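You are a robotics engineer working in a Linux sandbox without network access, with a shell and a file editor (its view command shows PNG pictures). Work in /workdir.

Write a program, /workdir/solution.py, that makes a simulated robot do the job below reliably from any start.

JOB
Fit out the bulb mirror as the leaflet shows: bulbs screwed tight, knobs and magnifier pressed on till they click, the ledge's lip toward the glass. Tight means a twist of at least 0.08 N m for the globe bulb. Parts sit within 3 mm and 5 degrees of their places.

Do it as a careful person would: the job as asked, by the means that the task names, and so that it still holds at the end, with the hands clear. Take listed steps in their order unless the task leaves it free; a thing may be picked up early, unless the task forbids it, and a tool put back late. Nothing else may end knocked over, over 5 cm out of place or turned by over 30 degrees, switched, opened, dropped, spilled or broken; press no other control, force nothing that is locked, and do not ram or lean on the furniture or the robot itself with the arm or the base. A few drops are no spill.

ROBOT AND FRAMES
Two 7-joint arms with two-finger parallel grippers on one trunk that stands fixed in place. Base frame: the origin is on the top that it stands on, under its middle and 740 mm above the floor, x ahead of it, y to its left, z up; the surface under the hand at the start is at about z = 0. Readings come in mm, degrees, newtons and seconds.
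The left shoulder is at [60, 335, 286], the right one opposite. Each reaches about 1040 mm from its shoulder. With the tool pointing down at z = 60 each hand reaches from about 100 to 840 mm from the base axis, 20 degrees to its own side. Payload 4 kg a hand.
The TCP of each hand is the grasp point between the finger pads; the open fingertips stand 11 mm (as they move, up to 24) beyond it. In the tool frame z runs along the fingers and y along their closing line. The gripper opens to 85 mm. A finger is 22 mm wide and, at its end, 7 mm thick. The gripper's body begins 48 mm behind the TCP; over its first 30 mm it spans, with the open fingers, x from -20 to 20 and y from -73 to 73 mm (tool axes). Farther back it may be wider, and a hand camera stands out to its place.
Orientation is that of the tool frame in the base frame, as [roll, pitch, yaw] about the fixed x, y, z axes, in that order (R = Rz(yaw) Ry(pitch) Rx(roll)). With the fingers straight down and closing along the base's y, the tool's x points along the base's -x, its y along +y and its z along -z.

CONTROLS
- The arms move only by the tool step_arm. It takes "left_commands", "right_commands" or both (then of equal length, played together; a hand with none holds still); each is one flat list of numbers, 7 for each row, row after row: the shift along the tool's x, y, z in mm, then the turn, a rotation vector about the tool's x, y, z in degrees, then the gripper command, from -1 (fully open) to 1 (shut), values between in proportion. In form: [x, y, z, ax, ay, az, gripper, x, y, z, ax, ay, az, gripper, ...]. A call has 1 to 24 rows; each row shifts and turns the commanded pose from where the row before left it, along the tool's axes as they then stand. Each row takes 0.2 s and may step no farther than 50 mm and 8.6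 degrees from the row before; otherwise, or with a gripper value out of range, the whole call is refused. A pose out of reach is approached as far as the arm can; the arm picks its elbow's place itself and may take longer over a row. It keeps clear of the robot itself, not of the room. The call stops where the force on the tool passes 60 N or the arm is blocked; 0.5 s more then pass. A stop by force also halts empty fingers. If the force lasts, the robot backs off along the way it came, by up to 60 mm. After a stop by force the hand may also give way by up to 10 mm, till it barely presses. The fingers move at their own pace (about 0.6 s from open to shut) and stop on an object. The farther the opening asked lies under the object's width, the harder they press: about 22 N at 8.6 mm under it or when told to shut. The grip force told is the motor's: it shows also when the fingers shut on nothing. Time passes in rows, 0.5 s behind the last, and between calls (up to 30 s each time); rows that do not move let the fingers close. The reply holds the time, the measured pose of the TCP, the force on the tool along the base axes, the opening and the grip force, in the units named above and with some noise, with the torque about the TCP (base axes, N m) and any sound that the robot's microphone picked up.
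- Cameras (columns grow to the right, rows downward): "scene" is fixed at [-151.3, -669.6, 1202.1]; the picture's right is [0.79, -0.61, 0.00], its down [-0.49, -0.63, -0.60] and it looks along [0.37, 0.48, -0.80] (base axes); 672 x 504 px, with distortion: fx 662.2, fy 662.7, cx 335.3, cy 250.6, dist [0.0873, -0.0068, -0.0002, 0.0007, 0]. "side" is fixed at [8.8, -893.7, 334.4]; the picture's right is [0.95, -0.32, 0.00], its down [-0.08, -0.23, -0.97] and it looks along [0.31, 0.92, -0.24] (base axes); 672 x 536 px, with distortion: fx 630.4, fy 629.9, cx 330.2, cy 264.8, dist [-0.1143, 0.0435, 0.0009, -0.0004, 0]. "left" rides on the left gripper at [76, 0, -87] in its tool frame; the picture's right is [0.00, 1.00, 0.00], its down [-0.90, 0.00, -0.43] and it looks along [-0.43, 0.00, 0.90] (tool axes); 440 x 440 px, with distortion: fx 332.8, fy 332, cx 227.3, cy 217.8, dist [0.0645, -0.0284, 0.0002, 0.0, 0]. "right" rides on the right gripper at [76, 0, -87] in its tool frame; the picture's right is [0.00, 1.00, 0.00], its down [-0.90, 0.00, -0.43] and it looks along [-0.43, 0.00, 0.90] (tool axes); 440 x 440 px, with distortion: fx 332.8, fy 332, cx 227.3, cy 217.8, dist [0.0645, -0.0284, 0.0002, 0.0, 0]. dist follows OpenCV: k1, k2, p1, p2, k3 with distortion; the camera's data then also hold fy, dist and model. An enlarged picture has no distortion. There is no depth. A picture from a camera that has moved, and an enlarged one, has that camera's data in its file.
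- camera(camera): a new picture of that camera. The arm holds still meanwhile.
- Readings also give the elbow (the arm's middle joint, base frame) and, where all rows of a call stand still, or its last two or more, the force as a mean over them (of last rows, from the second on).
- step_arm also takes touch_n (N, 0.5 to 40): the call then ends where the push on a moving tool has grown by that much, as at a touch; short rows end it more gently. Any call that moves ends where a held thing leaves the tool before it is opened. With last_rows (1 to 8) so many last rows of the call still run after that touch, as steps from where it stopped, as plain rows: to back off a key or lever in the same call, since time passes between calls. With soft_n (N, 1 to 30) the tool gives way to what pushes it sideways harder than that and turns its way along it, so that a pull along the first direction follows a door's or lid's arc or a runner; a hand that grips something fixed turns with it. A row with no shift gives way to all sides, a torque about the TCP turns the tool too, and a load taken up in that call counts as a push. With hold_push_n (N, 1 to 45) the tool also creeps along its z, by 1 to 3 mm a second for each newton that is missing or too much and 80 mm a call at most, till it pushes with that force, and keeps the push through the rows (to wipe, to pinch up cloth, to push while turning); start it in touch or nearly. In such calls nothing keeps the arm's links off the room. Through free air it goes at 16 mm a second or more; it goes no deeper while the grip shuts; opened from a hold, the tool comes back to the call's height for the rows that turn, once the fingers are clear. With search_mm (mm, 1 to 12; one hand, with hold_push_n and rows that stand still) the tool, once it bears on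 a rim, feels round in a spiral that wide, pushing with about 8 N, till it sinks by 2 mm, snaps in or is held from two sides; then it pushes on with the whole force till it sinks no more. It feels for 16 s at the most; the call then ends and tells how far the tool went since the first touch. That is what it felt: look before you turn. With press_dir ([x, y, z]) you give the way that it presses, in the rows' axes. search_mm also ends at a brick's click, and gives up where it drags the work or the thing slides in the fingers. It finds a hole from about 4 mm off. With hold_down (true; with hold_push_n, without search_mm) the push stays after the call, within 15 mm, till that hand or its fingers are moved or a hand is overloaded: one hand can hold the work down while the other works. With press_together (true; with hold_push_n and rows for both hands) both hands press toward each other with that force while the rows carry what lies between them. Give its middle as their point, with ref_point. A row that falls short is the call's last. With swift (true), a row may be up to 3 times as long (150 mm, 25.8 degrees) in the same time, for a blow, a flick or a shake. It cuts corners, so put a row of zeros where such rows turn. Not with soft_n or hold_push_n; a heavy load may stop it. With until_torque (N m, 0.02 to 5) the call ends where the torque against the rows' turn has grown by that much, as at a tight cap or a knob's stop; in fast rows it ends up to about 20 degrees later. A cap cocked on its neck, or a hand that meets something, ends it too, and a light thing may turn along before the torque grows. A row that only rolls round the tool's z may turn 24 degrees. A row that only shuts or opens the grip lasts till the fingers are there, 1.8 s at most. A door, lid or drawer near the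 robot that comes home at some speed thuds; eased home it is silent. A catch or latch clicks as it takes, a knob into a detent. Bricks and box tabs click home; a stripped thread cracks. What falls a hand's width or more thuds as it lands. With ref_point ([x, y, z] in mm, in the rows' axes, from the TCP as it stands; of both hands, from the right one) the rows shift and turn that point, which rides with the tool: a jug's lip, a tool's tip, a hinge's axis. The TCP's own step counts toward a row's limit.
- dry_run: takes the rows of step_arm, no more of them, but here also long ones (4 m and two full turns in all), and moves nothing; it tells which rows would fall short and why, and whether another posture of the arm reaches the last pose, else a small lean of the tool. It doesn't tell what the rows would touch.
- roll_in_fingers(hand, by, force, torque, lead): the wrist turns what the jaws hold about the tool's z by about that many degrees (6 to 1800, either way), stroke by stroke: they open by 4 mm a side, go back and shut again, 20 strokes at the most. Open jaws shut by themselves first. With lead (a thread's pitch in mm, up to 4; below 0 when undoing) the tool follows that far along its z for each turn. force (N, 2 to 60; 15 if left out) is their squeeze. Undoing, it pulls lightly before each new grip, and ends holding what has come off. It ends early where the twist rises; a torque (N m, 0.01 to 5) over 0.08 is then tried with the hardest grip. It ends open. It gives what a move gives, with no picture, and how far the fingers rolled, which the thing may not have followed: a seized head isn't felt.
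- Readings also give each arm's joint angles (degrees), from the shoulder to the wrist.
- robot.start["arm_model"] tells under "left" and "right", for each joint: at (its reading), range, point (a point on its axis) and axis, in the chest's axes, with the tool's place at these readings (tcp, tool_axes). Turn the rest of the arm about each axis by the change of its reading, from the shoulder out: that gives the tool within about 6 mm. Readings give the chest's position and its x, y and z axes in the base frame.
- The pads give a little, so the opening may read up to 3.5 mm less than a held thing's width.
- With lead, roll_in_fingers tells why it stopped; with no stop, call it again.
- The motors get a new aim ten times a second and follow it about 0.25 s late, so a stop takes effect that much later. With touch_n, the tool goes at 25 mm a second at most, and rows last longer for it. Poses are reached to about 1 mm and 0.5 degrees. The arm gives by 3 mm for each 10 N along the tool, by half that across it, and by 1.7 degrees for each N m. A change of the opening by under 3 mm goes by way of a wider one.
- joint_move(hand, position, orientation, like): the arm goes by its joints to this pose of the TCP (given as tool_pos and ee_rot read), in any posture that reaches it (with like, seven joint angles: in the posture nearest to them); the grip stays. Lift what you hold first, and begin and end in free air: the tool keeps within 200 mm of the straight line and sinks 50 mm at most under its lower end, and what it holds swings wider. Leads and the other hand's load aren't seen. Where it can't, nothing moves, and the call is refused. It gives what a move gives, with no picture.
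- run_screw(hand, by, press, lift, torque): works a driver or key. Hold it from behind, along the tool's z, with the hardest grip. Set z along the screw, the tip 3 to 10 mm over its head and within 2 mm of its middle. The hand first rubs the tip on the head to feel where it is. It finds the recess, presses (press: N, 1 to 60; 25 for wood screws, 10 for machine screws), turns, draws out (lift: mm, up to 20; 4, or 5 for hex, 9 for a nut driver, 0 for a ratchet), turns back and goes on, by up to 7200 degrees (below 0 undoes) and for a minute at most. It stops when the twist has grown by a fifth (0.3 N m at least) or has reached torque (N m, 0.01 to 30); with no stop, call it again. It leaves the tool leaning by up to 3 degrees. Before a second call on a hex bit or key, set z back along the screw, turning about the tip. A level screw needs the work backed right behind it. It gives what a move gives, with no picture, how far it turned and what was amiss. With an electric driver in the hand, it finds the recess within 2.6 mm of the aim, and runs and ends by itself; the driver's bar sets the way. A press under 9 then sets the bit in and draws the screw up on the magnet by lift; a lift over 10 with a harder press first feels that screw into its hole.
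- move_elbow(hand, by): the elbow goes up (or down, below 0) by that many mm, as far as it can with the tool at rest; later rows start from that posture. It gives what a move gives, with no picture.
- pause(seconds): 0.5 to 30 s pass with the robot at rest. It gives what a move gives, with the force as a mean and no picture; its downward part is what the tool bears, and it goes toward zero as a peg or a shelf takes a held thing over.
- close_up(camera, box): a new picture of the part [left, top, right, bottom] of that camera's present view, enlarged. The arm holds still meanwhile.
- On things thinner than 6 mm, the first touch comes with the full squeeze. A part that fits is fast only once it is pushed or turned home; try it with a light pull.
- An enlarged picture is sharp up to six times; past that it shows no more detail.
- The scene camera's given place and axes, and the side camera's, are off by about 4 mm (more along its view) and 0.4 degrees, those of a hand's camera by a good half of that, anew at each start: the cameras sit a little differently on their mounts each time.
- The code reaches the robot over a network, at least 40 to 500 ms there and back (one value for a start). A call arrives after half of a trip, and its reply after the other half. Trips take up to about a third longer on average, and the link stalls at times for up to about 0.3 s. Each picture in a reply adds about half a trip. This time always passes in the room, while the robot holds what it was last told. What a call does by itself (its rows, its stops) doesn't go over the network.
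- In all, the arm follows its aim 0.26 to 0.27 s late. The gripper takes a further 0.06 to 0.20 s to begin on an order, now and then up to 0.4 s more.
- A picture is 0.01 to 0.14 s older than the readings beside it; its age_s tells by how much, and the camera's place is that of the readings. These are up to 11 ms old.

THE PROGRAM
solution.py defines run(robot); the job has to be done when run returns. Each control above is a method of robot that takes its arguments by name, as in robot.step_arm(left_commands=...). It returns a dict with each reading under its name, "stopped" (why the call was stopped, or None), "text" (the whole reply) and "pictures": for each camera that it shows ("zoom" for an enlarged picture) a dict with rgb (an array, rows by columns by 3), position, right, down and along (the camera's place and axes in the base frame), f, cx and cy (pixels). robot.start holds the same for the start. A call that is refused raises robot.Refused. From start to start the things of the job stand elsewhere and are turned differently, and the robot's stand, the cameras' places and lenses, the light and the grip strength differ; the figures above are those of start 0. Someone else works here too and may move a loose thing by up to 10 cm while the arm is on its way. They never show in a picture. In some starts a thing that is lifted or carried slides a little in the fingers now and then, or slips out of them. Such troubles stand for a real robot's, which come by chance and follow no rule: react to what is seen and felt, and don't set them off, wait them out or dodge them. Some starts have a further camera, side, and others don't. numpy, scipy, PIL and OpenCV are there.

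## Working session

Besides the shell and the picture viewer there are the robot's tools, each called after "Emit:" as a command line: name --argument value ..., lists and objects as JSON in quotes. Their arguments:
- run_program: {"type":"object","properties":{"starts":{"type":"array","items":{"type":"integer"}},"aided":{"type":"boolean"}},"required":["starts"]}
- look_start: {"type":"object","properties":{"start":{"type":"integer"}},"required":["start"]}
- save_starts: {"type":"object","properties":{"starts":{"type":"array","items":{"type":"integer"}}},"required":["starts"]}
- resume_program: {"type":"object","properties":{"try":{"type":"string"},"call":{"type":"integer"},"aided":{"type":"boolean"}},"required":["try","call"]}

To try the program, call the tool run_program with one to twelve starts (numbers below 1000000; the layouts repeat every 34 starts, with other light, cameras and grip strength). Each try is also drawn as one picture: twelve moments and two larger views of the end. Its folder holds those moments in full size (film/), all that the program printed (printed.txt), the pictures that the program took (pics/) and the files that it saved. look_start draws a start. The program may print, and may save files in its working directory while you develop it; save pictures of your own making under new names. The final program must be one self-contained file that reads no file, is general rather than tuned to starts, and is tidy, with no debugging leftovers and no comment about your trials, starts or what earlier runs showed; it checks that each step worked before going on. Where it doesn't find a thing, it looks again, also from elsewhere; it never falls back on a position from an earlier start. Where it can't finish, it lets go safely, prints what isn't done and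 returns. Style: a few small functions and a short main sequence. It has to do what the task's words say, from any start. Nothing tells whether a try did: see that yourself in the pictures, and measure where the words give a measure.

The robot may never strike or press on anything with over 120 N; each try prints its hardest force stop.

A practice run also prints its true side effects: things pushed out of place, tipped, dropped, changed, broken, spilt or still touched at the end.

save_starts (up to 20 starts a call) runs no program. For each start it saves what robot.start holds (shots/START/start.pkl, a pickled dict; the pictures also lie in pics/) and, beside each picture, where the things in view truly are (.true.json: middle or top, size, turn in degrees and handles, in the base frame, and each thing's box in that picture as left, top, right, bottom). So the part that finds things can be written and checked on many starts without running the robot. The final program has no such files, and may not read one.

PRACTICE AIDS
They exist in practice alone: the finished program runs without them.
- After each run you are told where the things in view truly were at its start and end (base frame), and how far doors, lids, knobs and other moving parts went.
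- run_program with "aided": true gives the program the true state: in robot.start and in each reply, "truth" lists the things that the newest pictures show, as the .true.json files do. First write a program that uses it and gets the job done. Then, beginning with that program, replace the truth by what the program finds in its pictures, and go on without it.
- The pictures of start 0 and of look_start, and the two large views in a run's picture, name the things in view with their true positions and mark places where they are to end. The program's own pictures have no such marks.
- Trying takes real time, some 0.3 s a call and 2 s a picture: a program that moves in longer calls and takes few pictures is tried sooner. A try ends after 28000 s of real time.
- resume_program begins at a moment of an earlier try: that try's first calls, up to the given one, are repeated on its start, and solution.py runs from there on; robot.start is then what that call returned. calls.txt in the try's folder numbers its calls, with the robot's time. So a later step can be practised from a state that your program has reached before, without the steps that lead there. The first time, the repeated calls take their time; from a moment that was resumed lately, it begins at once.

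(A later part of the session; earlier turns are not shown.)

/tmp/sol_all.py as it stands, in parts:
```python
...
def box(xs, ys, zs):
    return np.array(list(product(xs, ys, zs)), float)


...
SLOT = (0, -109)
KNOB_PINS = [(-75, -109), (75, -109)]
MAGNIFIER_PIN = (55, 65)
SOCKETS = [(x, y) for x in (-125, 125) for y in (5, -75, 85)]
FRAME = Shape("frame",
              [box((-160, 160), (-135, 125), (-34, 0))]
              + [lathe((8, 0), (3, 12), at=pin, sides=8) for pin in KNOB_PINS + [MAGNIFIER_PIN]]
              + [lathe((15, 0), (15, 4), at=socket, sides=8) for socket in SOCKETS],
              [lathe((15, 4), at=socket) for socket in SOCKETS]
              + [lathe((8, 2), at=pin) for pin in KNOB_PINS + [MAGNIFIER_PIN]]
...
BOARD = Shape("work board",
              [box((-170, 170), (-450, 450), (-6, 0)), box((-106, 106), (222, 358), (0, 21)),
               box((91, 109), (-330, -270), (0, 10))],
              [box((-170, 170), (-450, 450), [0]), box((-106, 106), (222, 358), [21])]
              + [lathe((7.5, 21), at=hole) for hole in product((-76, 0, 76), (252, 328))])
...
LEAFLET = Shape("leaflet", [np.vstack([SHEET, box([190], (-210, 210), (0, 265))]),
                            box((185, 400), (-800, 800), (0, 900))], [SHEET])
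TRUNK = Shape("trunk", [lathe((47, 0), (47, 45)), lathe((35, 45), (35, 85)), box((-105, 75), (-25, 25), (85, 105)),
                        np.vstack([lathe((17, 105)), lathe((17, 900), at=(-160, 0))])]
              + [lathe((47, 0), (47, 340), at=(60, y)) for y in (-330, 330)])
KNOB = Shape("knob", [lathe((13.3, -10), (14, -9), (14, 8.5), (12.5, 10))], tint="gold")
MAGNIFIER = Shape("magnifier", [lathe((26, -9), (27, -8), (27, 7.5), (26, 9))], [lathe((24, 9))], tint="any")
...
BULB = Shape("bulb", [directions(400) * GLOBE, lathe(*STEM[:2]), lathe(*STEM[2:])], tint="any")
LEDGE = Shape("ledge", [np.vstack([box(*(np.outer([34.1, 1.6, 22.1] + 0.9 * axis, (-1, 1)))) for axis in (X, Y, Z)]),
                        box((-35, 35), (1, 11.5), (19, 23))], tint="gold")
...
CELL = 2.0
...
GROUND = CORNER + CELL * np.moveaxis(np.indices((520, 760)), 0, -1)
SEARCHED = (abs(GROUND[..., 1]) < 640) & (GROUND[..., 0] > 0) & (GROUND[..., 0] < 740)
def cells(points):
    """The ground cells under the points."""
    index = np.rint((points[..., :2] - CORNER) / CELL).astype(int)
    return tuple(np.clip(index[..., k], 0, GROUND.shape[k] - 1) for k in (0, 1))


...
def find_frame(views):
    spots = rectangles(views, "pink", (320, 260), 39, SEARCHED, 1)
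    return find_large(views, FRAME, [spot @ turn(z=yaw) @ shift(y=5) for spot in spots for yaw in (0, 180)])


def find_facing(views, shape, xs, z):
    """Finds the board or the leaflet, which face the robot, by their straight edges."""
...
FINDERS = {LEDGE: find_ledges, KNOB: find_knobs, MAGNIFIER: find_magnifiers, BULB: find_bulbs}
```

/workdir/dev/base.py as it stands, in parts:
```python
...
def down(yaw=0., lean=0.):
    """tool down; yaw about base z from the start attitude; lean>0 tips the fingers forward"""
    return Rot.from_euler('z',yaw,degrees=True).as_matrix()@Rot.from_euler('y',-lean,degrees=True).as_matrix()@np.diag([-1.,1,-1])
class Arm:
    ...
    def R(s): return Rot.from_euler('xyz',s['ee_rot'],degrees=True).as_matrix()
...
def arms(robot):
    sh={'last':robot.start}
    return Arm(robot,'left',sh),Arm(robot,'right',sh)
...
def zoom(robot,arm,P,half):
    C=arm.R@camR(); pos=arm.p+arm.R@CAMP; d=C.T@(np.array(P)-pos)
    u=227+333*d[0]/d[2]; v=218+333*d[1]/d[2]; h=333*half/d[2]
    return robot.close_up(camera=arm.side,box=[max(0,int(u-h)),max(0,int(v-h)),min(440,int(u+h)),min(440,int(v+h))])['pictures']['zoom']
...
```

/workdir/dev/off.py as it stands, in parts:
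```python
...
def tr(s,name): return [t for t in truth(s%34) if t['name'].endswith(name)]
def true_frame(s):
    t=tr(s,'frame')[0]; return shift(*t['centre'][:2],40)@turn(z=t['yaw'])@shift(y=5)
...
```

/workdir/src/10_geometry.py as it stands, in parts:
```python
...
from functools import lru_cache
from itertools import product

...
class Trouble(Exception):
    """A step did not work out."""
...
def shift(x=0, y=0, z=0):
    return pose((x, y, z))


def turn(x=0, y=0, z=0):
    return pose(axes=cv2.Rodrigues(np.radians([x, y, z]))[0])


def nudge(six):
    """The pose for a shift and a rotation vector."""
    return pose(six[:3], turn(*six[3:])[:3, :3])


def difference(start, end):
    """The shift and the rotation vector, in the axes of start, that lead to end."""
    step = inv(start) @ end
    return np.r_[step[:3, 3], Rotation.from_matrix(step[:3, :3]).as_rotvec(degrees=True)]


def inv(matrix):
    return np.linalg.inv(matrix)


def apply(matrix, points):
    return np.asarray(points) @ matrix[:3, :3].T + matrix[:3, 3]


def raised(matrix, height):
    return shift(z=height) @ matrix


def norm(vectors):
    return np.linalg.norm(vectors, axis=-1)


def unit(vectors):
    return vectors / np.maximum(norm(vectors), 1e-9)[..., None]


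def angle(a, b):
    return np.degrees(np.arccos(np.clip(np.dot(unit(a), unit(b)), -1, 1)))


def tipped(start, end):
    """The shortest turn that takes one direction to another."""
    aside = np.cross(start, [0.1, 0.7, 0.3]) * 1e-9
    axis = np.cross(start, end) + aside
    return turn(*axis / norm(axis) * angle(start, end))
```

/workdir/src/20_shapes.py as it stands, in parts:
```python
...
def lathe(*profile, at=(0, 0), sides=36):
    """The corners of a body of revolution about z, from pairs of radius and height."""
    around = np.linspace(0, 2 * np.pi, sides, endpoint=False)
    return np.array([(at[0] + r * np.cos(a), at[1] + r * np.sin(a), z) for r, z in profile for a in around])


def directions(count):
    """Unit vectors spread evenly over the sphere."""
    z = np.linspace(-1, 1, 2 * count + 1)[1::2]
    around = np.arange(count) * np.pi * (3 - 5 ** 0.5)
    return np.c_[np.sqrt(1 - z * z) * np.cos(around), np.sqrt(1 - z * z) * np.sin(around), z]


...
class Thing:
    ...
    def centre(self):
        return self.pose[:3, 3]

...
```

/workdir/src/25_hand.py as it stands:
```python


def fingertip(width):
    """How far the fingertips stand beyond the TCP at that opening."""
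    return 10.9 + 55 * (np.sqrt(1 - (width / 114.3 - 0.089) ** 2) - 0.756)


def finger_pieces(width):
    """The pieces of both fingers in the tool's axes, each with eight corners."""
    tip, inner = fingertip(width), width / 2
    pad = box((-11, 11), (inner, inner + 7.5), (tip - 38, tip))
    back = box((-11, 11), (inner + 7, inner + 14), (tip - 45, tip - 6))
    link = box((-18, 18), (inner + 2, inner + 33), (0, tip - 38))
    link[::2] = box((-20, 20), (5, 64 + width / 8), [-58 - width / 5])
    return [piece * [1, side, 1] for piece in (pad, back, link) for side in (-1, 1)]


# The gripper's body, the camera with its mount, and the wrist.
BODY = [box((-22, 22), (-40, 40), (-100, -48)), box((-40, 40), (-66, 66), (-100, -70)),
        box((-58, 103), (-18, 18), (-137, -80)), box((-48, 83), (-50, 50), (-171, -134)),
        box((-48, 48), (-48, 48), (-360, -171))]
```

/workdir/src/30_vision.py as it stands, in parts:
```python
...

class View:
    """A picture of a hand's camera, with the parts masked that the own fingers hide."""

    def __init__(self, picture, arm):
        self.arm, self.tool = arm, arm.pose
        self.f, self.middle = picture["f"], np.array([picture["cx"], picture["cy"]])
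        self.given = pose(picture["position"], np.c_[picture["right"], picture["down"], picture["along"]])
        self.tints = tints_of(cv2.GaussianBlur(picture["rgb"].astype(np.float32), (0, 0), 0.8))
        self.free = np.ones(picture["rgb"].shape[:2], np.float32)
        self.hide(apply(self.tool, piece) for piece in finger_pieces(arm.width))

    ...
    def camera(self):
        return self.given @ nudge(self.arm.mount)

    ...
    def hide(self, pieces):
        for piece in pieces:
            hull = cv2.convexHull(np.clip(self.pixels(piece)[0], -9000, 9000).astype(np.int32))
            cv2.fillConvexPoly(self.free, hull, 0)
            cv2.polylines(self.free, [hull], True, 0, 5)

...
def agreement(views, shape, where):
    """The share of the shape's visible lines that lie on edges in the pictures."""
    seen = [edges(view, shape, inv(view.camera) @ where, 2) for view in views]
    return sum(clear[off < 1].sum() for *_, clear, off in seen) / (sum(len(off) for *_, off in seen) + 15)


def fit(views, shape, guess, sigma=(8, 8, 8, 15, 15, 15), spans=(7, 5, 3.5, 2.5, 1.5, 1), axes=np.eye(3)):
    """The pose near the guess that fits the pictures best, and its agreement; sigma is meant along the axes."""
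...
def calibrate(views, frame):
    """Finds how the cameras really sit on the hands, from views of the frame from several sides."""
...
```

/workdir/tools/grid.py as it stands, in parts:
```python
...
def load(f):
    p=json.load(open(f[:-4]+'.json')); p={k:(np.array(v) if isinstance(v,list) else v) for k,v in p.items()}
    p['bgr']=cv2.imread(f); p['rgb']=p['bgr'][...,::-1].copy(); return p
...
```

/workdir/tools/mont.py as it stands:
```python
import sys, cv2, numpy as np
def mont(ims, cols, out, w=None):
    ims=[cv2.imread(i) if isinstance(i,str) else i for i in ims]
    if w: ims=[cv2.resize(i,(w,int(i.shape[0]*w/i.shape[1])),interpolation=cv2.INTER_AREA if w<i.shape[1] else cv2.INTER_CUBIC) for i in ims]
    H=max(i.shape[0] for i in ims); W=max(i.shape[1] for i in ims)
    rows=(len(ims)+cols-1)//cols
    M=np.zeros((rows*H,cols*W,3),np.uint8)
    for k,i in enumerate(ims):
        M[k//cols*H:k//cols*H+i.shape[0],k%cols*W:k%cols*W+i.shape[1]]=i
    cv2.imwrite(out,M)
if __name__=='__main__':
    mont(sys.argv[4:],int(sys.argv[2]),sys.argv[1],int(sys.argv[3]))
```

View /workdir/v/a.png

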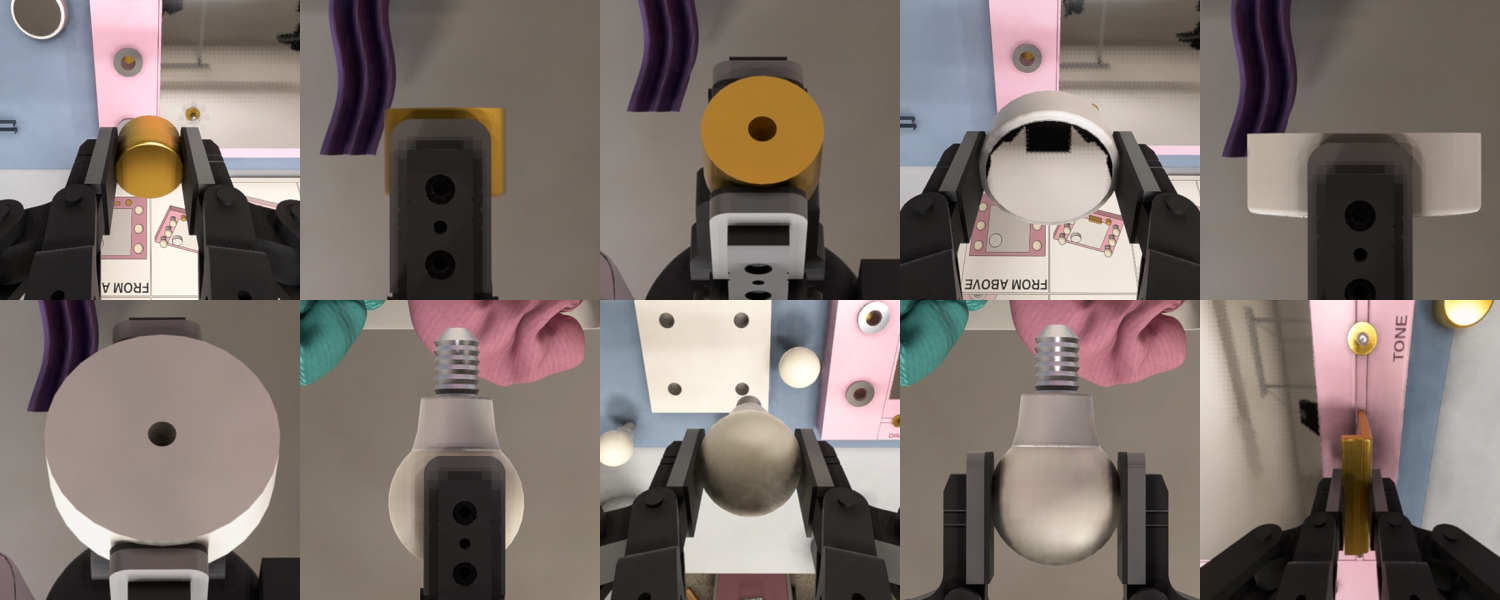

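```bash
cd /workdir && cat > src/40_arms.py <<'E'


# ---------------------------------------------------------------- arms

UPPER_ARM, FOREARM, WRIST = 421, 314, 310
DOWN = turn(x=180)
LEVEL = 180  # with the TCP this high, the hand and its load pass over all parts


class Link:
    """Calls the robot's controls, keeps the newest readings and notes a click."""

    def __init__(self, robot):
        self.robot, self.readings, self.clicked = robot, dict(robot.start), False

    def call(self, control, **arguments):
        try:
            reply = getattr(self.robot, control)(**arguments)
        except self.robot.Refused as refusal:
            raise Trouble(f"{control} was refused: {refusal}") from None
        self.readings.update(reply)
        self.clicked |= any(line.startswith("heard") and "snap" in line for line in reply["text"].splitlines())
        return reply


def straight(waypoints, step=42):
    """The poses, a row apart, on straight lines from the first waypoint through the others."""
    poses = []
    for start, end in zip(waypoints, waypoints[1:]):
        six = difference(start, end)
        count = int(max(norm(six[:3]) / step, norm(six[3:]) / 7.5)) + 1
        poses += [start @ nudge(six * k / count) for k in range(1, count + 1)]
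    return poses


class Arm:
    """An arm with its gripper and camera. Its load is the held part, with a pose in the tool's axes."""

    def __init__(self, link, side):
        self.link, self.side, self.sign = link, side, 1 if side == "left" else -1
        self.shoulder = np.array([60, 335 * self.sign, 286])
        self.opening, self.load, self.mount = 85, None, np.zeros(6)
        self.lens = link.readings["pictures"][side]
        self.eye = inv(self.pose) @ camera_of(self.lens)

    def reading(self, name):
        return self.link.readings[f"{self.side}_{name}"]

    @property
    def pose(self):
        return pose(self.reading("tool_pos"), Rotation.from_euler("xyz", self.reading("ee_rot"), True).as_matrix())

    @property
    def width(self):
        return self.reading("width")

    def pieces(self):
        held = self.load.pieces() if self.load else []
        return [apply(self.pose, piece) for piece in finger_pieces(self.width) + BODY + held]

    def stance(self, tool):
        """A pose as the wrist's radius and bearing from the shoulder, the TCP's height, the lean and the twist."""
        x, y, _ = tool[:3, 3] - WRIST * tool[:3, 2] - self.shoulder
        bearing = np.degrees(np.arctan2(y, x))
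        local = turn(z=-bearing) @ tool
        lean = tipped(-Z, local[:3, 2])
        rest = DOWN @ lean.T @ local
        twist = np.degrees(np.arctan2(rest[1, 0], rest[0, 0]))
        return np.array([np.hypot(x, y), bearing, tool[2, 3], *difference(turn(), lean)[3:5], twist])

    def pose_at(self, radius, bearing, height, lean_x, lean_y, twist):
        axes = (turn(z=bearing) @ turn(lean_x, lean_y) @ DOWN @ turn(z=twist))[:3, :3]
        x, y, _ = self.shoulder + apply(turn(z=bearing), radius * X) + WRIST * axes[:, 2]
        return pose((x, y, height), axes)

    def posture(self, tool):
        """Roughly the bearing, the upper arm's pitch, the elbow's and wrist's bend and the twist, with the elbow up."""
        radius, bearing, height, _, _, twist = self.stance(tool)
        rise = height - WRIST * tool[2, 2] - self.shoulder[2]
        cosine = (radius ** 2 + rise ** 2 - UPPER_ARM ** 2 - FOREARM ** 2) / (2 * UPPER_ARM * FOREARM)
        elbow = np.arccos(np.clip(cosine, -1, 1))
        pitch = np.arctan2(radius, rise) - np.angle(UPPER_ARM + FOREARM * np.exp(1j * elbow))
        forearm = apply(turn(z=bearing), np.sin(pitch + elbow) * X + np.cos(pitch + elbow) * Z)
        return bearing, np.degrees(pitch), np.degrees(elbow), angle(forearm, tool[:3, 2]), twist

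    def strain(self, tool):
        """How near the pose takes the joints to their ends: 0 at ease, infinite if too near."""
        bearing, _, elbow, wrist, twist = self.posture(tool)
        shares = np.abs([bearing / 150, (elbow - 83) / 59, wrist / 106, twist / 152])
        return 0.3 * (shares ** 4).sum() if shares.max() < 1 else np.inf

    def rows(self, poses):
        rows = [np.r_[difference(start, end), 1 - 2 * self.opening / 85] for start, end in zip([self.pose] + poses, poses)]
        return {f"{self.side}_commands": np.round(rows, 4).ravel().tolist()}

    def reaches(self, waypoints):
        return "every row is in reach" in self.link.call("dry_run", **self.rows(waypoints))["text"]

    def move(self, *waypoints, step=42, **options):
        """Goes through the waypoints, and returns why it was stopped, if it was."""
        poses, stopped = straight([self.pose, *waypoints], step), None
        while poses and not stopped:
            stopped, poses = self.link.call("step_arm", **self.rows(poses[:24]), **options)["stopped"], poses[24:]
        if self.load and self.width < 5:
            name, self.load = self.load.shape.name, None
            raise Trouble(f"the {name} slipped from the {self.side} hand")
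        return stopped

    def go(self, *waypoints, **options):
        stopped = self.move(*waypoints, **options)
        if stopped or norm(difference(self.pose, waypoints[-1])) > 12:
            raise Trouble(f"the {self.side} hand did not arrive: {stopped or 'out of reach'}")

    def settle(self, goal, within=0.6):
        """Goes to a pose nearby, and corrects till the hand is that close sideways."""
        self.go(goal, step=15)
        for _ in range(8):
            if norm(self.pose[:2, 3] - goal[:2, 3]) < within and abs(self.pose[2, 3] - goal[2, 3]) < 1.2:
                break
            self.go(self.pose @ nudge(0.7 * difference(self.pose, goal)))

    def push(self, force, rows=6, **options):
        """Presses straight down with that force."""
        self.move(*[self.pose] * rows, hold_push_n=force, press_dir=(-self.pose[2, :3]).tolist(), **options)

    def open(self, opening):
        self.opening, self.load = opening, None
        self.move(self.pose)

    def grasp(self, part, width):
        self.open(0)
        if abs(self.width + 1 - width) > 3.5:
            self.open(opening_for(width))
            raise Trouble(f"the {self.side} hand missed the {part.shape.name}")
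        self.load = Thing(part.shape, inv(self.pose) @ part.pose)

    def straighten(self, goal):
        """Goes by the joints to a pose with the fingers down, so that the elbow is up and the wrist untwisted."""
        bearing, pitch, elbow, _, twist = self.posture(goal)
        self.link.call("joint_move", hand=self.side, position=goal[:3, 3].tolist(),
                       orientation=Rotation.from_matrix(goal[:3, :3]).as_euler("xyz", True).tolist(),
                       like=[-self.sign * bearing, pitch, 0, elbow, 0, 180 - pitch - elbow, self.sign * twist])

    def look(self, point=None, radius=None):
        """A view of the hand's camera, enlarged to that radius around the point if one is given."""
        middle = half = len(self.lens["rgb"]) / 2
        if point is not None:
            x, y, depth = apply(inv(self.pose @ self.eye), point)
            scale, size = self.lens["f"] / depth, 2 * half
            half = np.clip(scale * radius, size / 12, half)
            middle = np.clip([self.lens["cx"] + scale * x, self.lens["cy"] + scale * y], half, size - half)
        window = np.r_[np.full(2, middle) - half, np.full(2, middle) + half].astype(int).tolist()
        return View(self.link.call("close_up", camera=self.side, box=window)["pictures"]["zoom"], self)
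E
python3 - <<'E'
import re
p='/workdir/src/30_vision.py'; s=open(p).read()
s=s.replace('''class View:
''','''def camera_of(picture):
    return pose(picture["position"], np.c_[picture["right"], picture["down"], picture["along"]])


class View:
''').replace('''        self.given = pose(picture["position"], np.c_[picture["right"], picture["down"], picture["along"]])
''','''        self.given = camera_of(picture)
''')
open(p,'w').write(s)
E
cat >> src/25_hand.py <<'E'


@lru_cache(None)
def skin(*widths):
    """Points all over the hand, with the fingers at these openings and a little room around the body."""
    body = [piece + 4 * np.sign(piece - piece.mean(axis=0)) for piece in BODY]
    points = []
    for piece in [piece for width in widths for piece in finger_pieces(width)] + body:
        corners = piece.reshape(2, 2, 2, 3)
        counts = [norm(np.diff(corners, axis=k)).max() // 13 + 2 for k in range(3)]
        grid = ndimage.zoom(corners, [count / 2 for count in counts] + [1], order=1, mode="nearest")
        points.append(grid[~ndimage.binary_erosion(np.ones(grid.shape[:3]))])
    return np.vstack(points)


def opening_for(width):
    return min(width + 16, 85)


# A grip is the tool's pose in the part's axes, with the part's width between the pads.
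Grip = namedtuple("Grip", "pose width")


def grips(width, depth, centre=(0, 0, 0), azimuths=range(0, 360, 10), tilts=range(-180, 180, 10)):
    """Grips that close across the part's z axis, with the fingertips that far past the centre."""
    return [Grip(shift(*centre) @ turn(z=azimuth) @ turn(y=tilt) @ turn(x=180) @ shift(z=depth - fingertip(width)), width)
            for azimuth, tilt in product(azimuths, tilts)]


GRIPS = {KNOB: grips(28, 5), MAGNIFIER: grips(54, 5), BULB: grips(40, 14),
         LEDGE: grips(14, 10, (0, 4.5, 13), (0, 180), (0, -15, 15)) + grips(70, 3, (0, 0, 13), (90, 270))}
E
cat > src/50_planning.py <<'E'


# ---------------------------------------------------------------- planning

# A site: where a part's origin ends up in the frame's axes, and how far above that it is let go and first touches.
Site = namedtuple("Site", "name shape seat rest entry")
SITES = ([Site("the ledge", LEDGE, shift(*SLOT, 7.5), 0, 15.5)]
         + [Site(f"the {side} knob", KNOB, shift(*pin, 12), 3, 10) for side, pin in zip(("left", "right"), KNOB_PINS)]
         + [Site("the magnifier", MAGNIFIER, shift(*MAGNIFIER_PIN, 11), 3, 10)]
         + [Site(f"bulb {k + 1}", BULB, shift(*socket, 35.5), 8.5, 20) for k, socket in enumerate(SOCKETS)])

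Option = namedtuple("Option", "cost arm grip")


class Relief:
    """The height of things over each ground cell, and the same with the things widened by several margins."""

    MARGINS, PENALTIES = (2, 6, 10, 18), (np.inf, 2.0, 0.8, 0.3)

    def __init__(self, pieces):
        self.heights = np.zeros(GROUND.shape[:2], np.float32)
        for piece in pieces:
            patch = tuple(slice(index.min(), index.max() + 1) for index in cells(piece))
            planes = ConvexHull(piece).equations
            upward = planes[:, 2] + 1e-7
            bounds = -(GROUND[patch] @ planes[:, :2].T + planes[:, 3]) / upward
            top, bottom = bounds[..., upward > 0].min(axis=2), bounds[..., upward < 0].max(axis=2)
            self.heights[patch] = np.maximum(self.heights[patch], top * (top > bottom))
        discs = [norm(np.indices((margin + 1,) * 2).T * CELL - margin) < margin + 1 for margin in self.MARGINS]
        self.widened = np.dstack([cv2.dilate(self.heights, disc.astype(np.uint8)) + 1 for disc in discs])

    def lifts(self, points):
        """For each margin, how far the points would have to rise to be clear."""
        return (self.widened[cells(points)] - points[:, 2:]).max(axis=0)

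    def crowding(self, points):
        return sum(penalty for penalty, lift in zip(self.PENALTIES, self.lifts(points)) if lift > 0.01)


def lean_of(tool):
    return angle(tool[:3, 2], -Z)


def effort(arm, tool, relief, points):
    """How awkward it is for the hand, made of these points, to come down to that pose; infinite if it can't."""
    cost = arm.strain(tool) + arm.strain(raised(tool, max(LEVEL - tool[2, 3], 0)))
    if cost == np.inf:
        return cost
    return cost + lean_of(tool) / 30 + (lean_of(tool) / 40) ** 2 + relief.crowding(apply(tool, points))


def cheapest(options):
    """The options that are possible, the cheapest first; each begins with its cost."""
    return sorted((option for option in options if option[0] < np.inf), key=lambda option: option[0])


def ways_to_pick(arms, part, relief):
    """Grips on a resting part, each lifted as far as it takes to keep the fingers off what is under them."""
    for grip in GRIPS[part.shape]:
        tool, points = part.pose @ grip.pose, skin(grip.width, opening_for(grip.width))
        if lean_of(tool) < 56 and abs(tool[2, 1]) < 0.45:
            lift = max(relief.lifts(apply(tool, points))[0], 0)
            if lift < 5:
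                tool, extra = raised(tool, lift), 0.2 * lift + 4 * abs(tool[2, 1])
                lifted = Grip(inv(part.pose) @ tool, grip.width)
                yield from (Option(extra + effort(arm, tool, relief, points), arm, lifted) for arm in arms)


def ways_to_place(arm, grip, shape, where, relief):
    """The poses of the tool, with their costs, that put a part with that grip there; round parts may be turned."""
    if lean_of(grip.pose) > 81 or shape is LEDGE and grip.width > 20:
        return []
    tools = [where @ turn(z=yaw) @ grip.pose for yaw in ([0] if shape is LEDGE else range(0, 360, 15))]
    points = skin(grip.width, opening_for(grip.width))
    return cheapest((effort(arm, tool, relief, points), tool) for tool in tools)


def with_placing(options, shape, where, relief, count=60):
    """The first options again, with the cost of placing the part added."""
    return cheapest(option._replace(cost=option.cost + cost) for option in options[:count]
                    for cost, _ in ways_to_place(option.arm, option.grip, shape, where, relief)[:1])


def hands_apart(giving, taking):
    """Whether the second grip can come in along its fingers and close while the first one holds and lets go."""
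    points = skin(taking.width, opening_for(taking.width))
    points = np.vstack([apply(inv(giving.pose) @ taking.pose @ shift(z=-back), points) for back in (0, 15, 40)])
    pieces = finger_pieces(giving.width) + finger_pieces(opening_for(giving.width)) + BODY
    return all((np.c_[points, np.ones(len(points))] @ ConvexHull(piece).equations.T).max(axis=1).min() > 2
               for piece in pieces)


def meetings(giving, taking):
    """Poses of a part in mid-air, with their costs, at which both hands come down on it like a V."""
    first, second = giving.grip.pose[:3, 2], taking.grip.pose[:3, 2]
    up, across = -unit(first + second + 1e-3 * giving.grip.pose[:3, 0]), unit(first - second) * taking.arm.sign
    upright = pose(axes=np.array([np.cross(across, up), across, up]))
    for x, yaw, pitch in product((330, 390), range(-60, 61, 20), (0, -25, 25)):
        where = shift(x, 0, 200) @ turn(z=yaw) @ turn(y=pitch) @ upright
        yield sum(hand.arm.strain(where @ hand.grip.pose @ shift(z=-back))
                  for hand, back in product((giving, taking), (0, 130))) + abs(pitch) / 100 + abs(yaw) / 300, where


def ways_to_hand_over(arms, picks, shape, where, relief):
    """Yields a pick, the other hand's grip and the part's pose where they meet, the easiest first."""
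    takes = [Option(0, arm, grip) for arm, grip in product(arms, GRIPS[shape]) if lean_of(grip.pose) < 21]
    takes = with_placing(takes, shape, where, relief, len(takes))
    pairs = cheapest((pick.cost + take.cost + abs(angle(pick.grip.pose[:3, 2], take.grip.pose[:3, 2]) - 90) / 20, pick, take)
                     for pick, take in product(picks[:20], takes) if pick.arm is not take.arm)
    for _, pick, take in pairs[:150]:
        if hands_apart(pick.grip, take.grip):
            yield from ((pick, take, meeting) for _, meeting in cheapest(meetings(pick, take))[:1])


def ways_to_look(arm, point, relief):
    """Poses of the tool, with their costs, from which its camera sees the point at a slant."""
    sight = apply(turn(y=-20), Z)
    for azimuth, lean, distance in product(range(0, 360, 15), (15, 0, -12), (270, 340)):
        tool = shift(*point) @ turn(z=azimuth) @ turn(y=lean) @ DOWN @ shift(*-distance * sight - arm.eye[:3, 3])
        ray = np.linspace(point, apply(tool, arm.eye[:3, 3]), 40)[4:]
        cost = 2 * arm.strain(tool) + (15 - lean) / 25 + distance / 300 + 0.5 * relief.crowding(ray).__bool__()
        yield cost + 4 * relief.crowding(apply(raised(tool, -20), skin(85))), tool


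def routes(arm, goal, relief):
    """Waypoints to the goal, with their costs: up to a level, round the shoulder, and down."""
    points = np.vstack([skin(round(arm.width))] + (arm.load.pieces() if arm.load else []))
    for level, bulge in product((LEVEL, 260, 340), (0, 0.5, 1)):
        start, end = arm.stance(arm.pose), arm.stance(goal)
        start[2], end[2] = max(start[2], level), max(end[2], level)
        stances = np.linspace(start, end, 9)
        stances[:, 0] += bulge * np.sin(np.linspace(0, np.pi, 9)) * (380 - stances[:, 0])
        waypoints = [arm.pose_at(*stance) for stance in stances]
        costs = [min(arm.strain(tool), 3) + relief.crowding(apply(raised(tool, -15), points))
                 for tool in straight(waypoints, 25)]
        yield np.mean(costs) + level / 1000 + bulge / 10, waypoints + [goal]


def ways_to_screw(arm, where, relief):
    """Poses for the start of a stroke, with their costs and how far the hand is free to turn from there."""
    tools = [where @ shift(z=11.5) @ DOWN @ turn(z=yaw) for yaw in range(0, 360, 10)]
    costs = np.array([effort(arm, tool, relief, skin(40, 58)) for tool in tools])
    for start, steps in product(range(36), (9, 6, 4, 2)):
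        yield np.take(costs, range(start, start + steps + 1), mode="wrap").max() + 6 / steps, arm, tools[start], 10 * steps
E
cat > src/60_work.py <<'E'


# ---------------------------------------------------------------- the work place

COUNTS = {shape: sum(site.shape is shape for site in SITES) for shape in FINDERS}


class Cell:
    """The two arms, and what is known of the things before them."""

    def __init__(self, robot):
        self.link = Link(robot)
        self.arms = [Arm(self.link, side) for side in ("left", "right")]
        self.frame, self.fixtures, self.loose, self.done = None, [], [], []

    def other(self, arm):
        return self.arms[arm is self.arms[0]]

    def nearest(self, point):
        return min(self.arms, key=lambda arm: norm(arm.shoulder - point))

    def seat(self, site, height=0):
        return self.frame.pose @ site.seat @ shift(z=height)

    def parts(self):
        return [Thing(site.shape, self.seat(site)) for site in self.done] + self.loose

    def relief(self, without=None, extra=()):
        things = [thing for thing in self.fixtures + self.parts() if thing is not without]
        return Relief(TRUNK.pieces + [piece for thing in things for piece in thing.pieces()] + list(extra))


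def home_of(arm):
    return shift(290, 530 * arm.sign, 300) @ turn(z=35 * arm.sign) @ DOWN


def try_travel(cell, arm, goal, *beyond):
    """Takes the hand over everything to the goal, if there is a way and it can go on to the poses beyond."""
    relief = cell.relief(extra=cell.other(arm).pieces())
    for _, waypoints in cheapest(routes(arm, goal, relief))[:3]:
        if arm.reaches(waypoints + list(beyond)):
            arm.go(*waypoints)
            return True
    return False


def park(cell, arm):
    home = home_of(arm)
    if norm(difference(arm.pose, home)) > 20 and not try_travel(cell, arm, home):
        arm.go(raised(arm.pose, max(330 - arm.pose[2, 3], 0)))
        arm.straighten(home)
    if abs(arm.reading("joint angles")[2]) > 20:
        arm.straighten(home)


def travel(cell, arm, goal, *beyond):
    """Like try_travel, with the other hand put out of the way first."""
    park(cell, cell.other(arm))
    return try_travel(cell, arm, goal, *beyond)


def hover(cell, options, height):
    """Of options that end with an arm and a tool pose, hovers over the first that can be reached, and returns it."""
    for option in options[:12]:
        arm, tool = option[-2:]
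        if travel(cell, arm, raised(tool, height), tool):
            return option
    raise Trouble("no hand can get there")


def look_around(cell, arm, point, radius, count=2):
    """Slanting views of the point from different sides, each enlarged to that radius."""
    options, views = cheapest(ways_to_look(arm, point, cell.relief())), []
    arm.open(85)
    for _ in range(count):
        _, _, tool = hover(cell, [(cost, arm, tool) for cost, tool in options], 0)
        views.append(arm.look(point, radius))
        options = cheapest((cost + 4 * max(0, 1 - angle(other[:2, 0], tool[:2, 0]) / 100), other) for cost, other in options)
    return views


def find_fixtures(cell, views):
    cell.frame = find_frame(views)
    cell.fixtures = [cell.frame, find_facing(views, BOARD, (220, 480), 6), find_facing(views, LEAFLET, (420, 680), 0)]


def find_parts(cell, views):
    """Lists the parts that are still loose, taking the clearest finds that rest on something and overlap no other."""
    cell.loose = []
    heights = cell.relief().heights
    finds = [(-agreeing, Thing(shape, where)) for shape, finder in FINDERS.items()
             for agreeing, where in finder(views, SEARCHED) if agreeing > 0.4]
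    for _, find in cheapest(finds):
        floor, lowest = heights[cells(find.centre)], np.vstack(find.pieces())[:, 2].min()
        rests = floor - 3 < find.centre[2] and -6 < lowest < 56
        alone = all(norm(part.centre[:2] - find.centre[:2]) > 24 for part in cell.parts())
        if rests and alone and sum(part.shape is find.shape for part in cell.parts()) < COUNTS[find.shape]:
            cell.loose.append(find)


def survey(cell, offset):
    """Looks over the whole table with both hands and finds everything afresh."""
    views = []
    for arm in cell.arms:
        arm.open(85)
        for x, y in ((230, 360), (450, 360), (450, 200), (230, 200), (230, 40), (450, 40)):
            if travel(cell, arm, shift(x + offset[0], y * arm.sign + offset[1], 400) @ turn(z=-90 * arm.sign) @ DOWN):
                views.append(arm.look())
    find_fixtures(cell, views)
    for arm in cell.arms[::-1]:
        views += look_around(cell, arm, cell.frame.centre, 400, 3)
    calibrate(views, cell.frame)
    find_fixtures(cell, views)
    find_parts(cell, views)


def inspect(cell, part):
    """Measures a loose part from close by."""
    views = look_around(cell, cell.nearest(part.centre), part.centre, 65)
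    finds = FINDERS[part.shape](views, norm(GROUND - part.centre[:2]) < 60)
    finds = cheapest((-agreeing, where) for agreeing, where in finds
                     if agreeing > 0.4 and norm(where[:3, 3] - part.centre) < 25)
    if not finds:
        raise Trouble(f"the {part.shape.name} is no longer where it was")
    part.pose = finds[0][1]


def refit_frame(cell, views, hidden=()):
    for view in views:
        view.hide([piece for part in cell.parts() for piece in part.pieces()] + list(hidden))
    where, agreeing = fit(views, FRAME, cell.frame.pose, sigma=(4, 4, 0.5, 0.15, 0.15, 1.5))
    if agreeing < 0.4:
        raise Trouble("the frame is no longer where it was")
    cell.frame.pose = where


def refit_load(arm):
    """Measures how the held part sits between the pads."""
    tool = arm.pose
    held = tool @ arm.load.pose
    where, agreeing = fit([arm.look(held[:3, 3], 50)], arm.load.shape, held,
                          sigma=(3, 0.3, 3, 0.7, 6, 0.7), axes=tool[:3, :3])
    if agreeing < 0.25:
        raise Trouble(f"the {arm.load.shape.name} has shifted in the fingers")
    arm.load.pose = inv(tool) @ where
E
cat > src/70_skills.py <<'E'


# ---------------------------------------------------------------- the steps of the job

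LEAD, TIGHT = 2.8, 0.2  # the bulbs' thread in mm a turn, and their twist in N m


def plan(cell, part, site):
    """The ways to bring the part: a pick, the other hand's grip and their meeting, or None for both without one."""
    where, relief = cell.seat(site, site.rest), cell.relief(without=part)
    picks = cheapest(ways_to_pick(cell.arms, part, relief))
    ways = [(pick, None, None) for pick in with_placing(picks, part.shape, where, relief)]
    return ways or list(islice(ways_to_hand_over(cell.arms, picks, part.shape, where, relief), 8))


def pick_up(cell, part, ways):
    """Picks the part up in the first way that is in reach, and returns that way."""
    way, arm, tool = hover(cell, [(way, way[0].arm, part.pose @ way[0].grip.pose) for way in ways], 70)
    if agreement([arm.look(part.centre, 65)], part.shape, part.pose) < 0.25:
        raise Trouble(f"the {part.shape.name} is no longer where it was")
    width = way[0].grip.width
    arm.open(opening_for(width))
    arm.go(raised(tool, 40))
    arm.go(raised(tool, 3), step=5, touch_n=4)
    arm.settle(tool, 1)
    arm.grasp(part, width)
    arm.load.pose[1, 3] = inv(way[0].grip.pose)[1, 3]
    cell.loose.remove(part)
    arm.go(raised(arm.pose, 60), step=15)
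    return way


def hand_over(cell, giver, take, meeting):
    """Passes the held part to the other hand."""
    taker = take.arm
    refit_load(giver)
    taker.open(opening_for(take.grip.width))
    grasping = meeting @ take.grip.pose
    if not (travel(cell, giver, meeting @ inv(giver.load.pose))
            and try_travel(cell, taker, grasping @ shift(z=-130), grasping)):
        raise Trouble("the hands can't meet")
    refit_load(giver)
    part = Thing(giver.load.shape, giver.pose @ giver.load.pose)
    grasping = part.pose @ take.grip.pose
    taker.go(grasping @ shift(z=-45))
    taker.go(grasping @ shift(z=-2), step=5, touch_n=5)
    taker.settle(grasping, 1)
    taker.grasp(part, take.grip.width)
    taker.load.pose[1, 3] = inv(take.grip.pose)[1, 3]
    giver.open(opening_for(giver.width))
    giver.go(giver.pose @ shift(z=-130), step=25)


def aim(cell, arm, site, planned):
    """Looks at the frame and the held part, and returns the tool's pose at which the part is home."""
    refit_load(arm)
    refit_frame(cell, [arm.look()], [apply(arm.pose, piece) for piece in arm.load.pieces()])
    seat = cell.seat(site)
    if site.shape is not LEDGE:
        held = planned @ arm.load.pose
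        seat = pose(seat[:3, 3], (tipped(held[:3, 2], seat[:3, 2]) @ held)[:3, :3])
    return seat @ inv(arm.load.pose)


def insert(arm, site, goal):
    """Lowers the held part into its place, feeling for it if need be; tells whether it went in."""
    def height():
        return arm.pose[2, 3] - goal[2, 3]

    arm.settle(raised(goal, site.entry + 3), 0.5)
    arm.move(raised(goal, site.rest - 3), step=3, touch_n=4)
    if height() > site.entry - 3:
        arm.push(9, search_mm=4)
    if height() < site.entry - 3:
        arm.push(10)
    return height() < site.rest + 3


def place(cell, arm, site):
    """Puts the held part into its site, and lets go only once it is in."""
    width = round(arm.width)
    for _ in range(4):
        grip = Grip(inv(arm.load.pose), width)
        ways = ways_to_place(arm, grip, site.shape, cell.seat(site, site.rest), cell.relief())
        _, planned = hover(cell, [(arm, tool) for _, tool in ways], site.entry - site.rest + 35)
        if insert(arm, site, aim(cell, arm, site, planned)):
            arm.open(opening_for(width))
            arm.go(raised(arm.pose, 50), step=15)
            return
        arm.go(raised(arm.pose, 30), step=10)
    raise Trouble(f"{site.name} does not go in")


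def bring(cell, site):
    """Takes the easiest loose part of the right kind to the site."""
    parts = [part for part in cell.loose if part.shape is site.shape]
    for part in sorted(parts, key=lambda part: angle(part.pose[:3, 2], Z) // 20):
        inspect(cell, part)
        ways = plan(cell, part, site)
        if ways:
            pick, take, meeting = pick_up(cell, part, ways)
            if take:
                hand_over(cell, pick.arm, take, meeting)
            return place(cell, (take or pick).arm, site)
    raise Trouble(f"no {site.shape.name} is to be seen that a hand can take")


def press(cell, site):
    """Presses a knob or the magnifier home with the shut fingers."""
    top, relief = cell.seat(site, site.shape.corners[:, 2].max()), cell.relief()
    tools = [top @ turn(z=yaw) @ DOWN @ shift(z=-fingertip(0)) for yaw in range(0, 360, 15)]
    _, arm, tool = hover(cell, cheapest((effort(arm, tool, relief, skin(0)), arm, tool)
                                        for arm, tool in product(cell.arms, tools)), 45)
    arm.open(0)
    arm.settle(raised(tool, site.entry), 1)
    arm.move(raised(tool, -3), step=3, touch_n=4)
    for force in (30, 45):
        if not cell.link.clicked:
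            arm.push(force, 10)
    arm.go(raised(arm.pose, 40), step=15)


def screw(cell, site):
    """Turns a bulb that stands in its socket, stroke by stroke, till it is tight."""
    relief = cell.relief()
    ways = cheapest(way for arm in cell.arms for way in ways_to_screw(arm, cell.seat(site), relief))
    sweep, arm, tool = hover(cell, [(sweep, arm, tool) for _, arm, tool, sweep in ways], 60)
    arm.open(58)
    arm.go(tool, step=5, touch_n=5)
    for _ in range(1600 // sweep):
        arm.settle(tool, 1)
        reply = cell.link.call("roll_in_fingers", hand=arm.side, by=sweep, torque=TIGHT, lead=LEAD)
        if reply["stopped"]:
            break
    arm.go(raised(arm.pose, 50), step=15)
    if "rose to the torque" not in (reply["stopped"] or ""):
        raise Trouble(f"{site.name} did not get tight: {reply['stopped']}")


def check(cell, site):
    """Looks whether the part sits in its place."""
    part = Thing(site.shape, cell.seat(site))
    cell.loose.append(part)
    views = look_around(cell, cell.nearest(part.centre), part.centre, 110)
    sigma = (4, 4, 6) + (0.5 if site.shape is BULB else 3,) * 3
    part.pose, agreeing = fit(views, site.shape, part.pose, sigma)
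    refit_frame(cell, views)
    cell.loose.remove(part)
    off = difference(cell.seat(site), part.pose)
    if agreeing < 0.3 or norm(off[:3]) > 2.5 or norm(off[3:5]) > 5:
        raise Trouble(f"{site.name} does not sit right")


def stands_in(cell, part, site):
    off = difference(cell.seat(site), part.pose)
    return (part.shape is site.shape and norm(off[:2]) < 4 and off[2] < site.rest + 4
            and norm(off[3:] if site.shape is LEDGE else off[3:5]) < 20)


def fit_out(cell, site):
    """Does one step of the leaflet."""
    cell.link.clicked = False
    others = [part for part in cell.loose if not stands_in(cell, part, site)]
    if len(others) == len(cell.loose):
        bring(cell, site)
    else:
        cell.loose = others
    if site.shape is BULB:
        screw(cell, site)
    elif site.shape is not LEDGE and not cell.link.clicked:
        press(cell, site)
    check(cell, site)
    cell.done.append(site)


def set_down(cell, arm):
    """Stands the held part on a free spot of the work board."""
    board, relief, shape = cell.fixtures[1], cell.relief(), arm.load.shape
    grip, spots = Grip(inv(arm.load.pose), round(arm.width)), box((-100, -30, 40), range(-400, 401, 50), [0])
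    options = []
    for spot in apply(board.pose, spots):
        room = apply(shift(*spot), lathe((0, 3), (30, 3), (55, 3), sides=12))
        where = shift(*spot) @ shift(z=-shape.corners[:, 2].min())
        tools = [where @ turn(z=yaw) @ grip.pose for yaw in range(0, 360, 45)]
        options += [(relief.crowding(room) + effort(arm, tool, relief, skin(grip.width, 85)), arm, tool) for tool in tools]
    _, _, tool = hover(cell, cheapest(options), 30)
    arm.move(raised(tool, -15), step=3, touch_n=3)
    arm.open(opening_for(arm.width))


def clear_hands(cell):
    """Puts down what the hands hold and takes them away."""
    for arm in sorted(cell.arms, key=lambda arm: arm.load is not None):
        try:
            arm.move(raised(arm.pose, max(LEVEL - arm.pose[2, 3], 0)), step=15)
            if arm.load:
                set_down(cell, arm)
            park(cell, arm)
        except Trouble as trouble:
            print(f"While clearing the hands: {trouble}.")


def run(robot):
    cell = Cell(robot)
    for arm in cell.arms:
        arm.go(shift(-80, 60 * arm.sign, 90) @ arm.pose)
        arm.straighten(home_of(arm))
    for attempt in range(12):
        try:
            survey(cell, 30 * directions(12)[attempt, :2] * bool(attempt))
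            for site in SITES[len(cell.done):]:
                fit_out(cell, site)
            break
        except Trouble as trouble:
            print(f"Looking again, as {trouble}.")
        finally:
            clear_hands(cell)
    left = [site.name for site in SITES[len(cell.done):]]
    print(f"Not done: {', '.join(left)}." if left else "The mirror is fitted out.")
E
sed -i 's/^from itertools import product/from itertools import islice, product/' src/10_geometry.py
sed -i 's/0.5 \* relief.crowding(ray).__bool__()/min(relief.crowding(ray), 1.5)/' src/50_planning.py
cat > dev/t7.py <<'E'
"""offline planner test on true layouts"""
exec(open('/workdir/dev/off.py').read())
import pickle
class FakeRobot:
    class Refused(Exception): pass
    def __init__(s,n): s.start=pickle.load(open(f'/workdir/shots/{n}/start.pkl','rb'))
def true_cell(n):
    cell=Cell(FakeRobot(n)); cell.frame=Thing(FRAME,true_frame(n))
    b=tr(n,'holder')[0]; B=shift(*b['centre'][:2],6)@turn(z=b['yaw']+90)@shift(y=-290)
    l=tr(n,'leaflet')[0]; L=shift(*l['centre'][:2],0)@turn(z=l['yaw']+90)@shift(x=-96.5)
    cell.fixtures=[cell.frame,Thing(BOARD,B),Thing(LEAFLET,L)]
    return cell
if __name__=='__main__':
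  for n in map(int,sys.argv[1:]):
    cell=true_cell(n); t=time.time(); R=cell.relief(); print(n,'relief',round(time.time()-t,2),len(skin(40,56)))
    for arm in cell.arms:
        print(arm.stance(arm.pose),np.array(arm.posture(arm.pose)),arm.reading('joint angles'),abs(arm.pose_at(*arm.stance(arm.pose))-arm.pose).max(), np.array(arm.posture(home_of(arm))))
        T=shift(300,100,100)@turn(z=40)@turn(20,30)@DOWN; print(abs(arm.pose_at(*arm.stance(T))-T).max())
    cv2.imwrite('v/a.png',np.clip(R.heights*2,0,255).astype(np.uint8))
E
python3 dev/t7.py 0; grep -h "joint angles" -r runs/011_start4/calls.txt | head -3; cat shots/5/pics/000_scene.true.json | python3 -c "
import json,sys
for t in json.load(sys.stdin)['things']: print(t)"
```

```text
0 relief 0.12 2666
[419.4  -26.42 318.7    0.     0.   153.58] [-26.42  15.4   86.2   78.39 153.58] [-4.0, 19.8, -42.0, 85.6, 13.3, 79.7, 141.3] 5.684341886080802e-14 [ 40.29   0.39 107.6   72.01   5.29]
1.6325978435816069e-07
[ 401.06   24.    286.9     0.      0.   -156.  ] [  24.     14.1    93.97   71.93 -156.  ] [-10.7, 19.4, -46.0, 93.2, 14.4, 73.5, 142.2] 5.684341886080802e-14 [-40.29   0.39 107.6   72.01  -5.29]
1.8321634343010373e-07
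{'name': 'bulb mirror frame', 'centre': [255.0, 17.0, 28.0], 'size': [320.0, 260.0, 46.0], 'yaw': 2.0, 'tilt': 0, 'foot_top_z': [4.0, 52.0], 'box': [217, 259, 369, 367]}
{'name': 'phone ledge', 'centre': [140.0, -211.0, 12.0], 'size': [70.0, 14.0, 46.0], 'yaw': -122.0, 'tilt': 98, 'foot_top_z': [0.0, 25.0]}
{'name': 'globe bulb', 'centre': [251.0, 397.0, 41.0], 'size': [39.0, 39.0, 70.0], 'yaw': -116.0, 'tilt': 0, 'foot_top_z': [6.0, 77.0], 'box': [212, 224, 226, 243]}
{'name': 'globe bulb', 'centre': [132.0, 266.0, 35.0], 'size': [39.0, 39.0, 70.0], 'yaw': -58.0, 'tilt': 0, 'foot_top_z': [0.0, 71.0], 'box': [199, 263, 214, 281]}
{'name': 'globe bulb', 'centre': [327.0, 429.0, 41.0], 'size': [39.0, 39.0, 70.0], 'yaw': -162.0, 'tilt': 0, 'foot_top_z': [6.0, 77.0], 'box': [228, 209, 241, 229]}
{'name': 'globe bulb', 'centre': [144.0, 235.0, 25.0], 'size': [39.0, 39.0, 70.0], 'yaw': 75.0, 'tilt': 112, 'foot_top_z': [-14.0, 64.0], 'box': [206, 270, 226, 291]}
{'name': 'globe bulb', 'centre': [440.0, 344.0, 41.0], 'size': [39.0, 39.0, 70.0], 'yaw': -138.0, 'tilt': 0, 'foot_top_z': [6.0, 77.0], 'box': [273, 208, 286, 228]}
{'name': 'globe bulb', 'centre': [479.0, 255.0, 41.0], 'size': [39.0, 39.0, 70.0], 'yaw': 93.0, 'tilt': 0, 'foot_top_z': [6.0, 77.0], 'box': [300, 217, 308, 227]}
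{'name': 'dimmer knob', 'centre': [294.0, -277.0, 16.0], 'size': [28.0, 28.0, 20.0], 'yaw': 78.0, 'tilt': 0, 'foot_top_z': [6.0, 26.0], 'box': [370, 358, 381, 372]}
{'name': 'dimmer knob', 'centre': [556.0, -346.0, 10.0], 'size': [28.0, 28.0, 20.0], 'yaw': 159.0, 'tilt': 0, 'foot_top_z': [0.0, 20.0], 'box': [463, 328, 474, 341]}
{'name': 'round magnifier', 'centre': [337.0, -189.0, 15.0], 'size': [54.0, 54.0, 18.0], 'yaw': 63.0, 'tilt': 0, 'foot_top_z': [6.0, 24.0], 'box': [355, 327, 376, 347]}
{'name': 'blue work board', 'centre': [313.0, 5.0, 8.0], 'size': [900.0, 340.0, 15.0], 'yaw': -90.0, 'tilt': 0, 'foot_top_z': [0.0, 16.0], 'box': [184, 208, 478, 448]}
{'name': 'bulb mirror leaflet', 'centre': [593.0, 5.0, 133.0], 'size': [420.0, 193.0, 265.0], 'yaw': -90.0, 'tilt': 0, 'foot_top_z': [0.0, 265.0], 'box': [346, 152, 465, 317]}
{'name': 'bulb holder', 'centre': [313.0, 295.0, 17.0], 'size': [136.0, 212.0, 21.0], 'yaw': -90.0, 'tilt': 0, 'foot_top_z': [6.0, 27.0], 'box': [213, 223, 297, 278]}
```

```bash
cd /workdir && cat > dev/t8.py <<'E'
__name__='x'; exec(open('/workdir/dev/t7.py').read())
def true_parts(cell,n,flip=0):
    P=[]
    for sh in FINDERS:
        for t in tr(n,sh.name):
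            c=np.array(t['centre'])
            if sh is LEDGE:
                T=shift(*c)@turn(z=t['yaw']+flip)@turn(x=90)@shift(y=-4.5)
                T[2,3]+= (0.2+ (6 if c[2]>10 else 0)) - np.vstack(Thing(sh,T).pieces())[:,2].min()
            elif sh is BULB: T=shift(*c)@turn(z=flip+t['yaw'])@turn(x=t['tilt'])@shift(z=15.8)
            else: T=shift(*c)
            if sh is BULB and t['tilt']: T[2,3]=max(T[2,3],20)
            if sh in(KNOB,MAGNIFIER) and t['tilt']: T[2,3]+=1
            P.append(Thing(sh,T))
    return P
for n in map(int,sys.argv[1:]):
    cell=true_cell(n); cell.loose=true_parts(cell,n); o=f'{n}:'; t0=time.time()
    for site in SITES:
        parts=sorted([p for p in cell.loose if p.shape is site.shape],key=lambda p:angle(p.pose[:3,2],Z)//20)
        if not parts: o+=' none'; continue
        p=parts[0]; W=plan(cell,p,site)
        looks=cheapest(ways_to_look(cell.nearest(p.centre),p.centre,cell.relief()))
        if not W: o+=f' [{site.shape.name[0]} FAIL {p.centre.round()}]'
        else:
            pk,tk,m=W[0]; o+=f" {site.shape.name[0]}{pk.arm.side[0].upper()}{pk.cost:.1f}/{lean_of(p.pose@pk.grip.pose):.0f}"+(f'>H{lean_of(m@pk.grip.pose):.0f}' if tk else '')
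        if len(looks)<20 or looks[0][0]>1.5: o+=f'(look{len(looks)} {looks[0][0]:.1f})'
        if site.shape is BULB:
            w=cheapest(w for a in cell.arms for w in ways_to_screw(a,cell.seat(site),cell.relief(without=p)))
            if not w or w[0][3]<90 or w[0][0]>1.2: o+=f'(screw {w[0][3]} {w[0][0]:.1f})' if w else '(NOSCREW)'
        cell.loose.remove(p); cell.done.append(site)
    print(o,round(time.time()-t0),'s',flush=True)
E
(python3 dev/t8.py $(seq 0 16) > /tmp/a.txt 2>&1 &  python3 dev/t8.py $(seq 17 33) > /tmp/b.txt 2>&1; wait); cat /tmp/a.txt /tmp/b.txt
```

```text
Still running in the background as job /tmp/bash_jobs.1000/9144e471ee85 (pid 2900).
```

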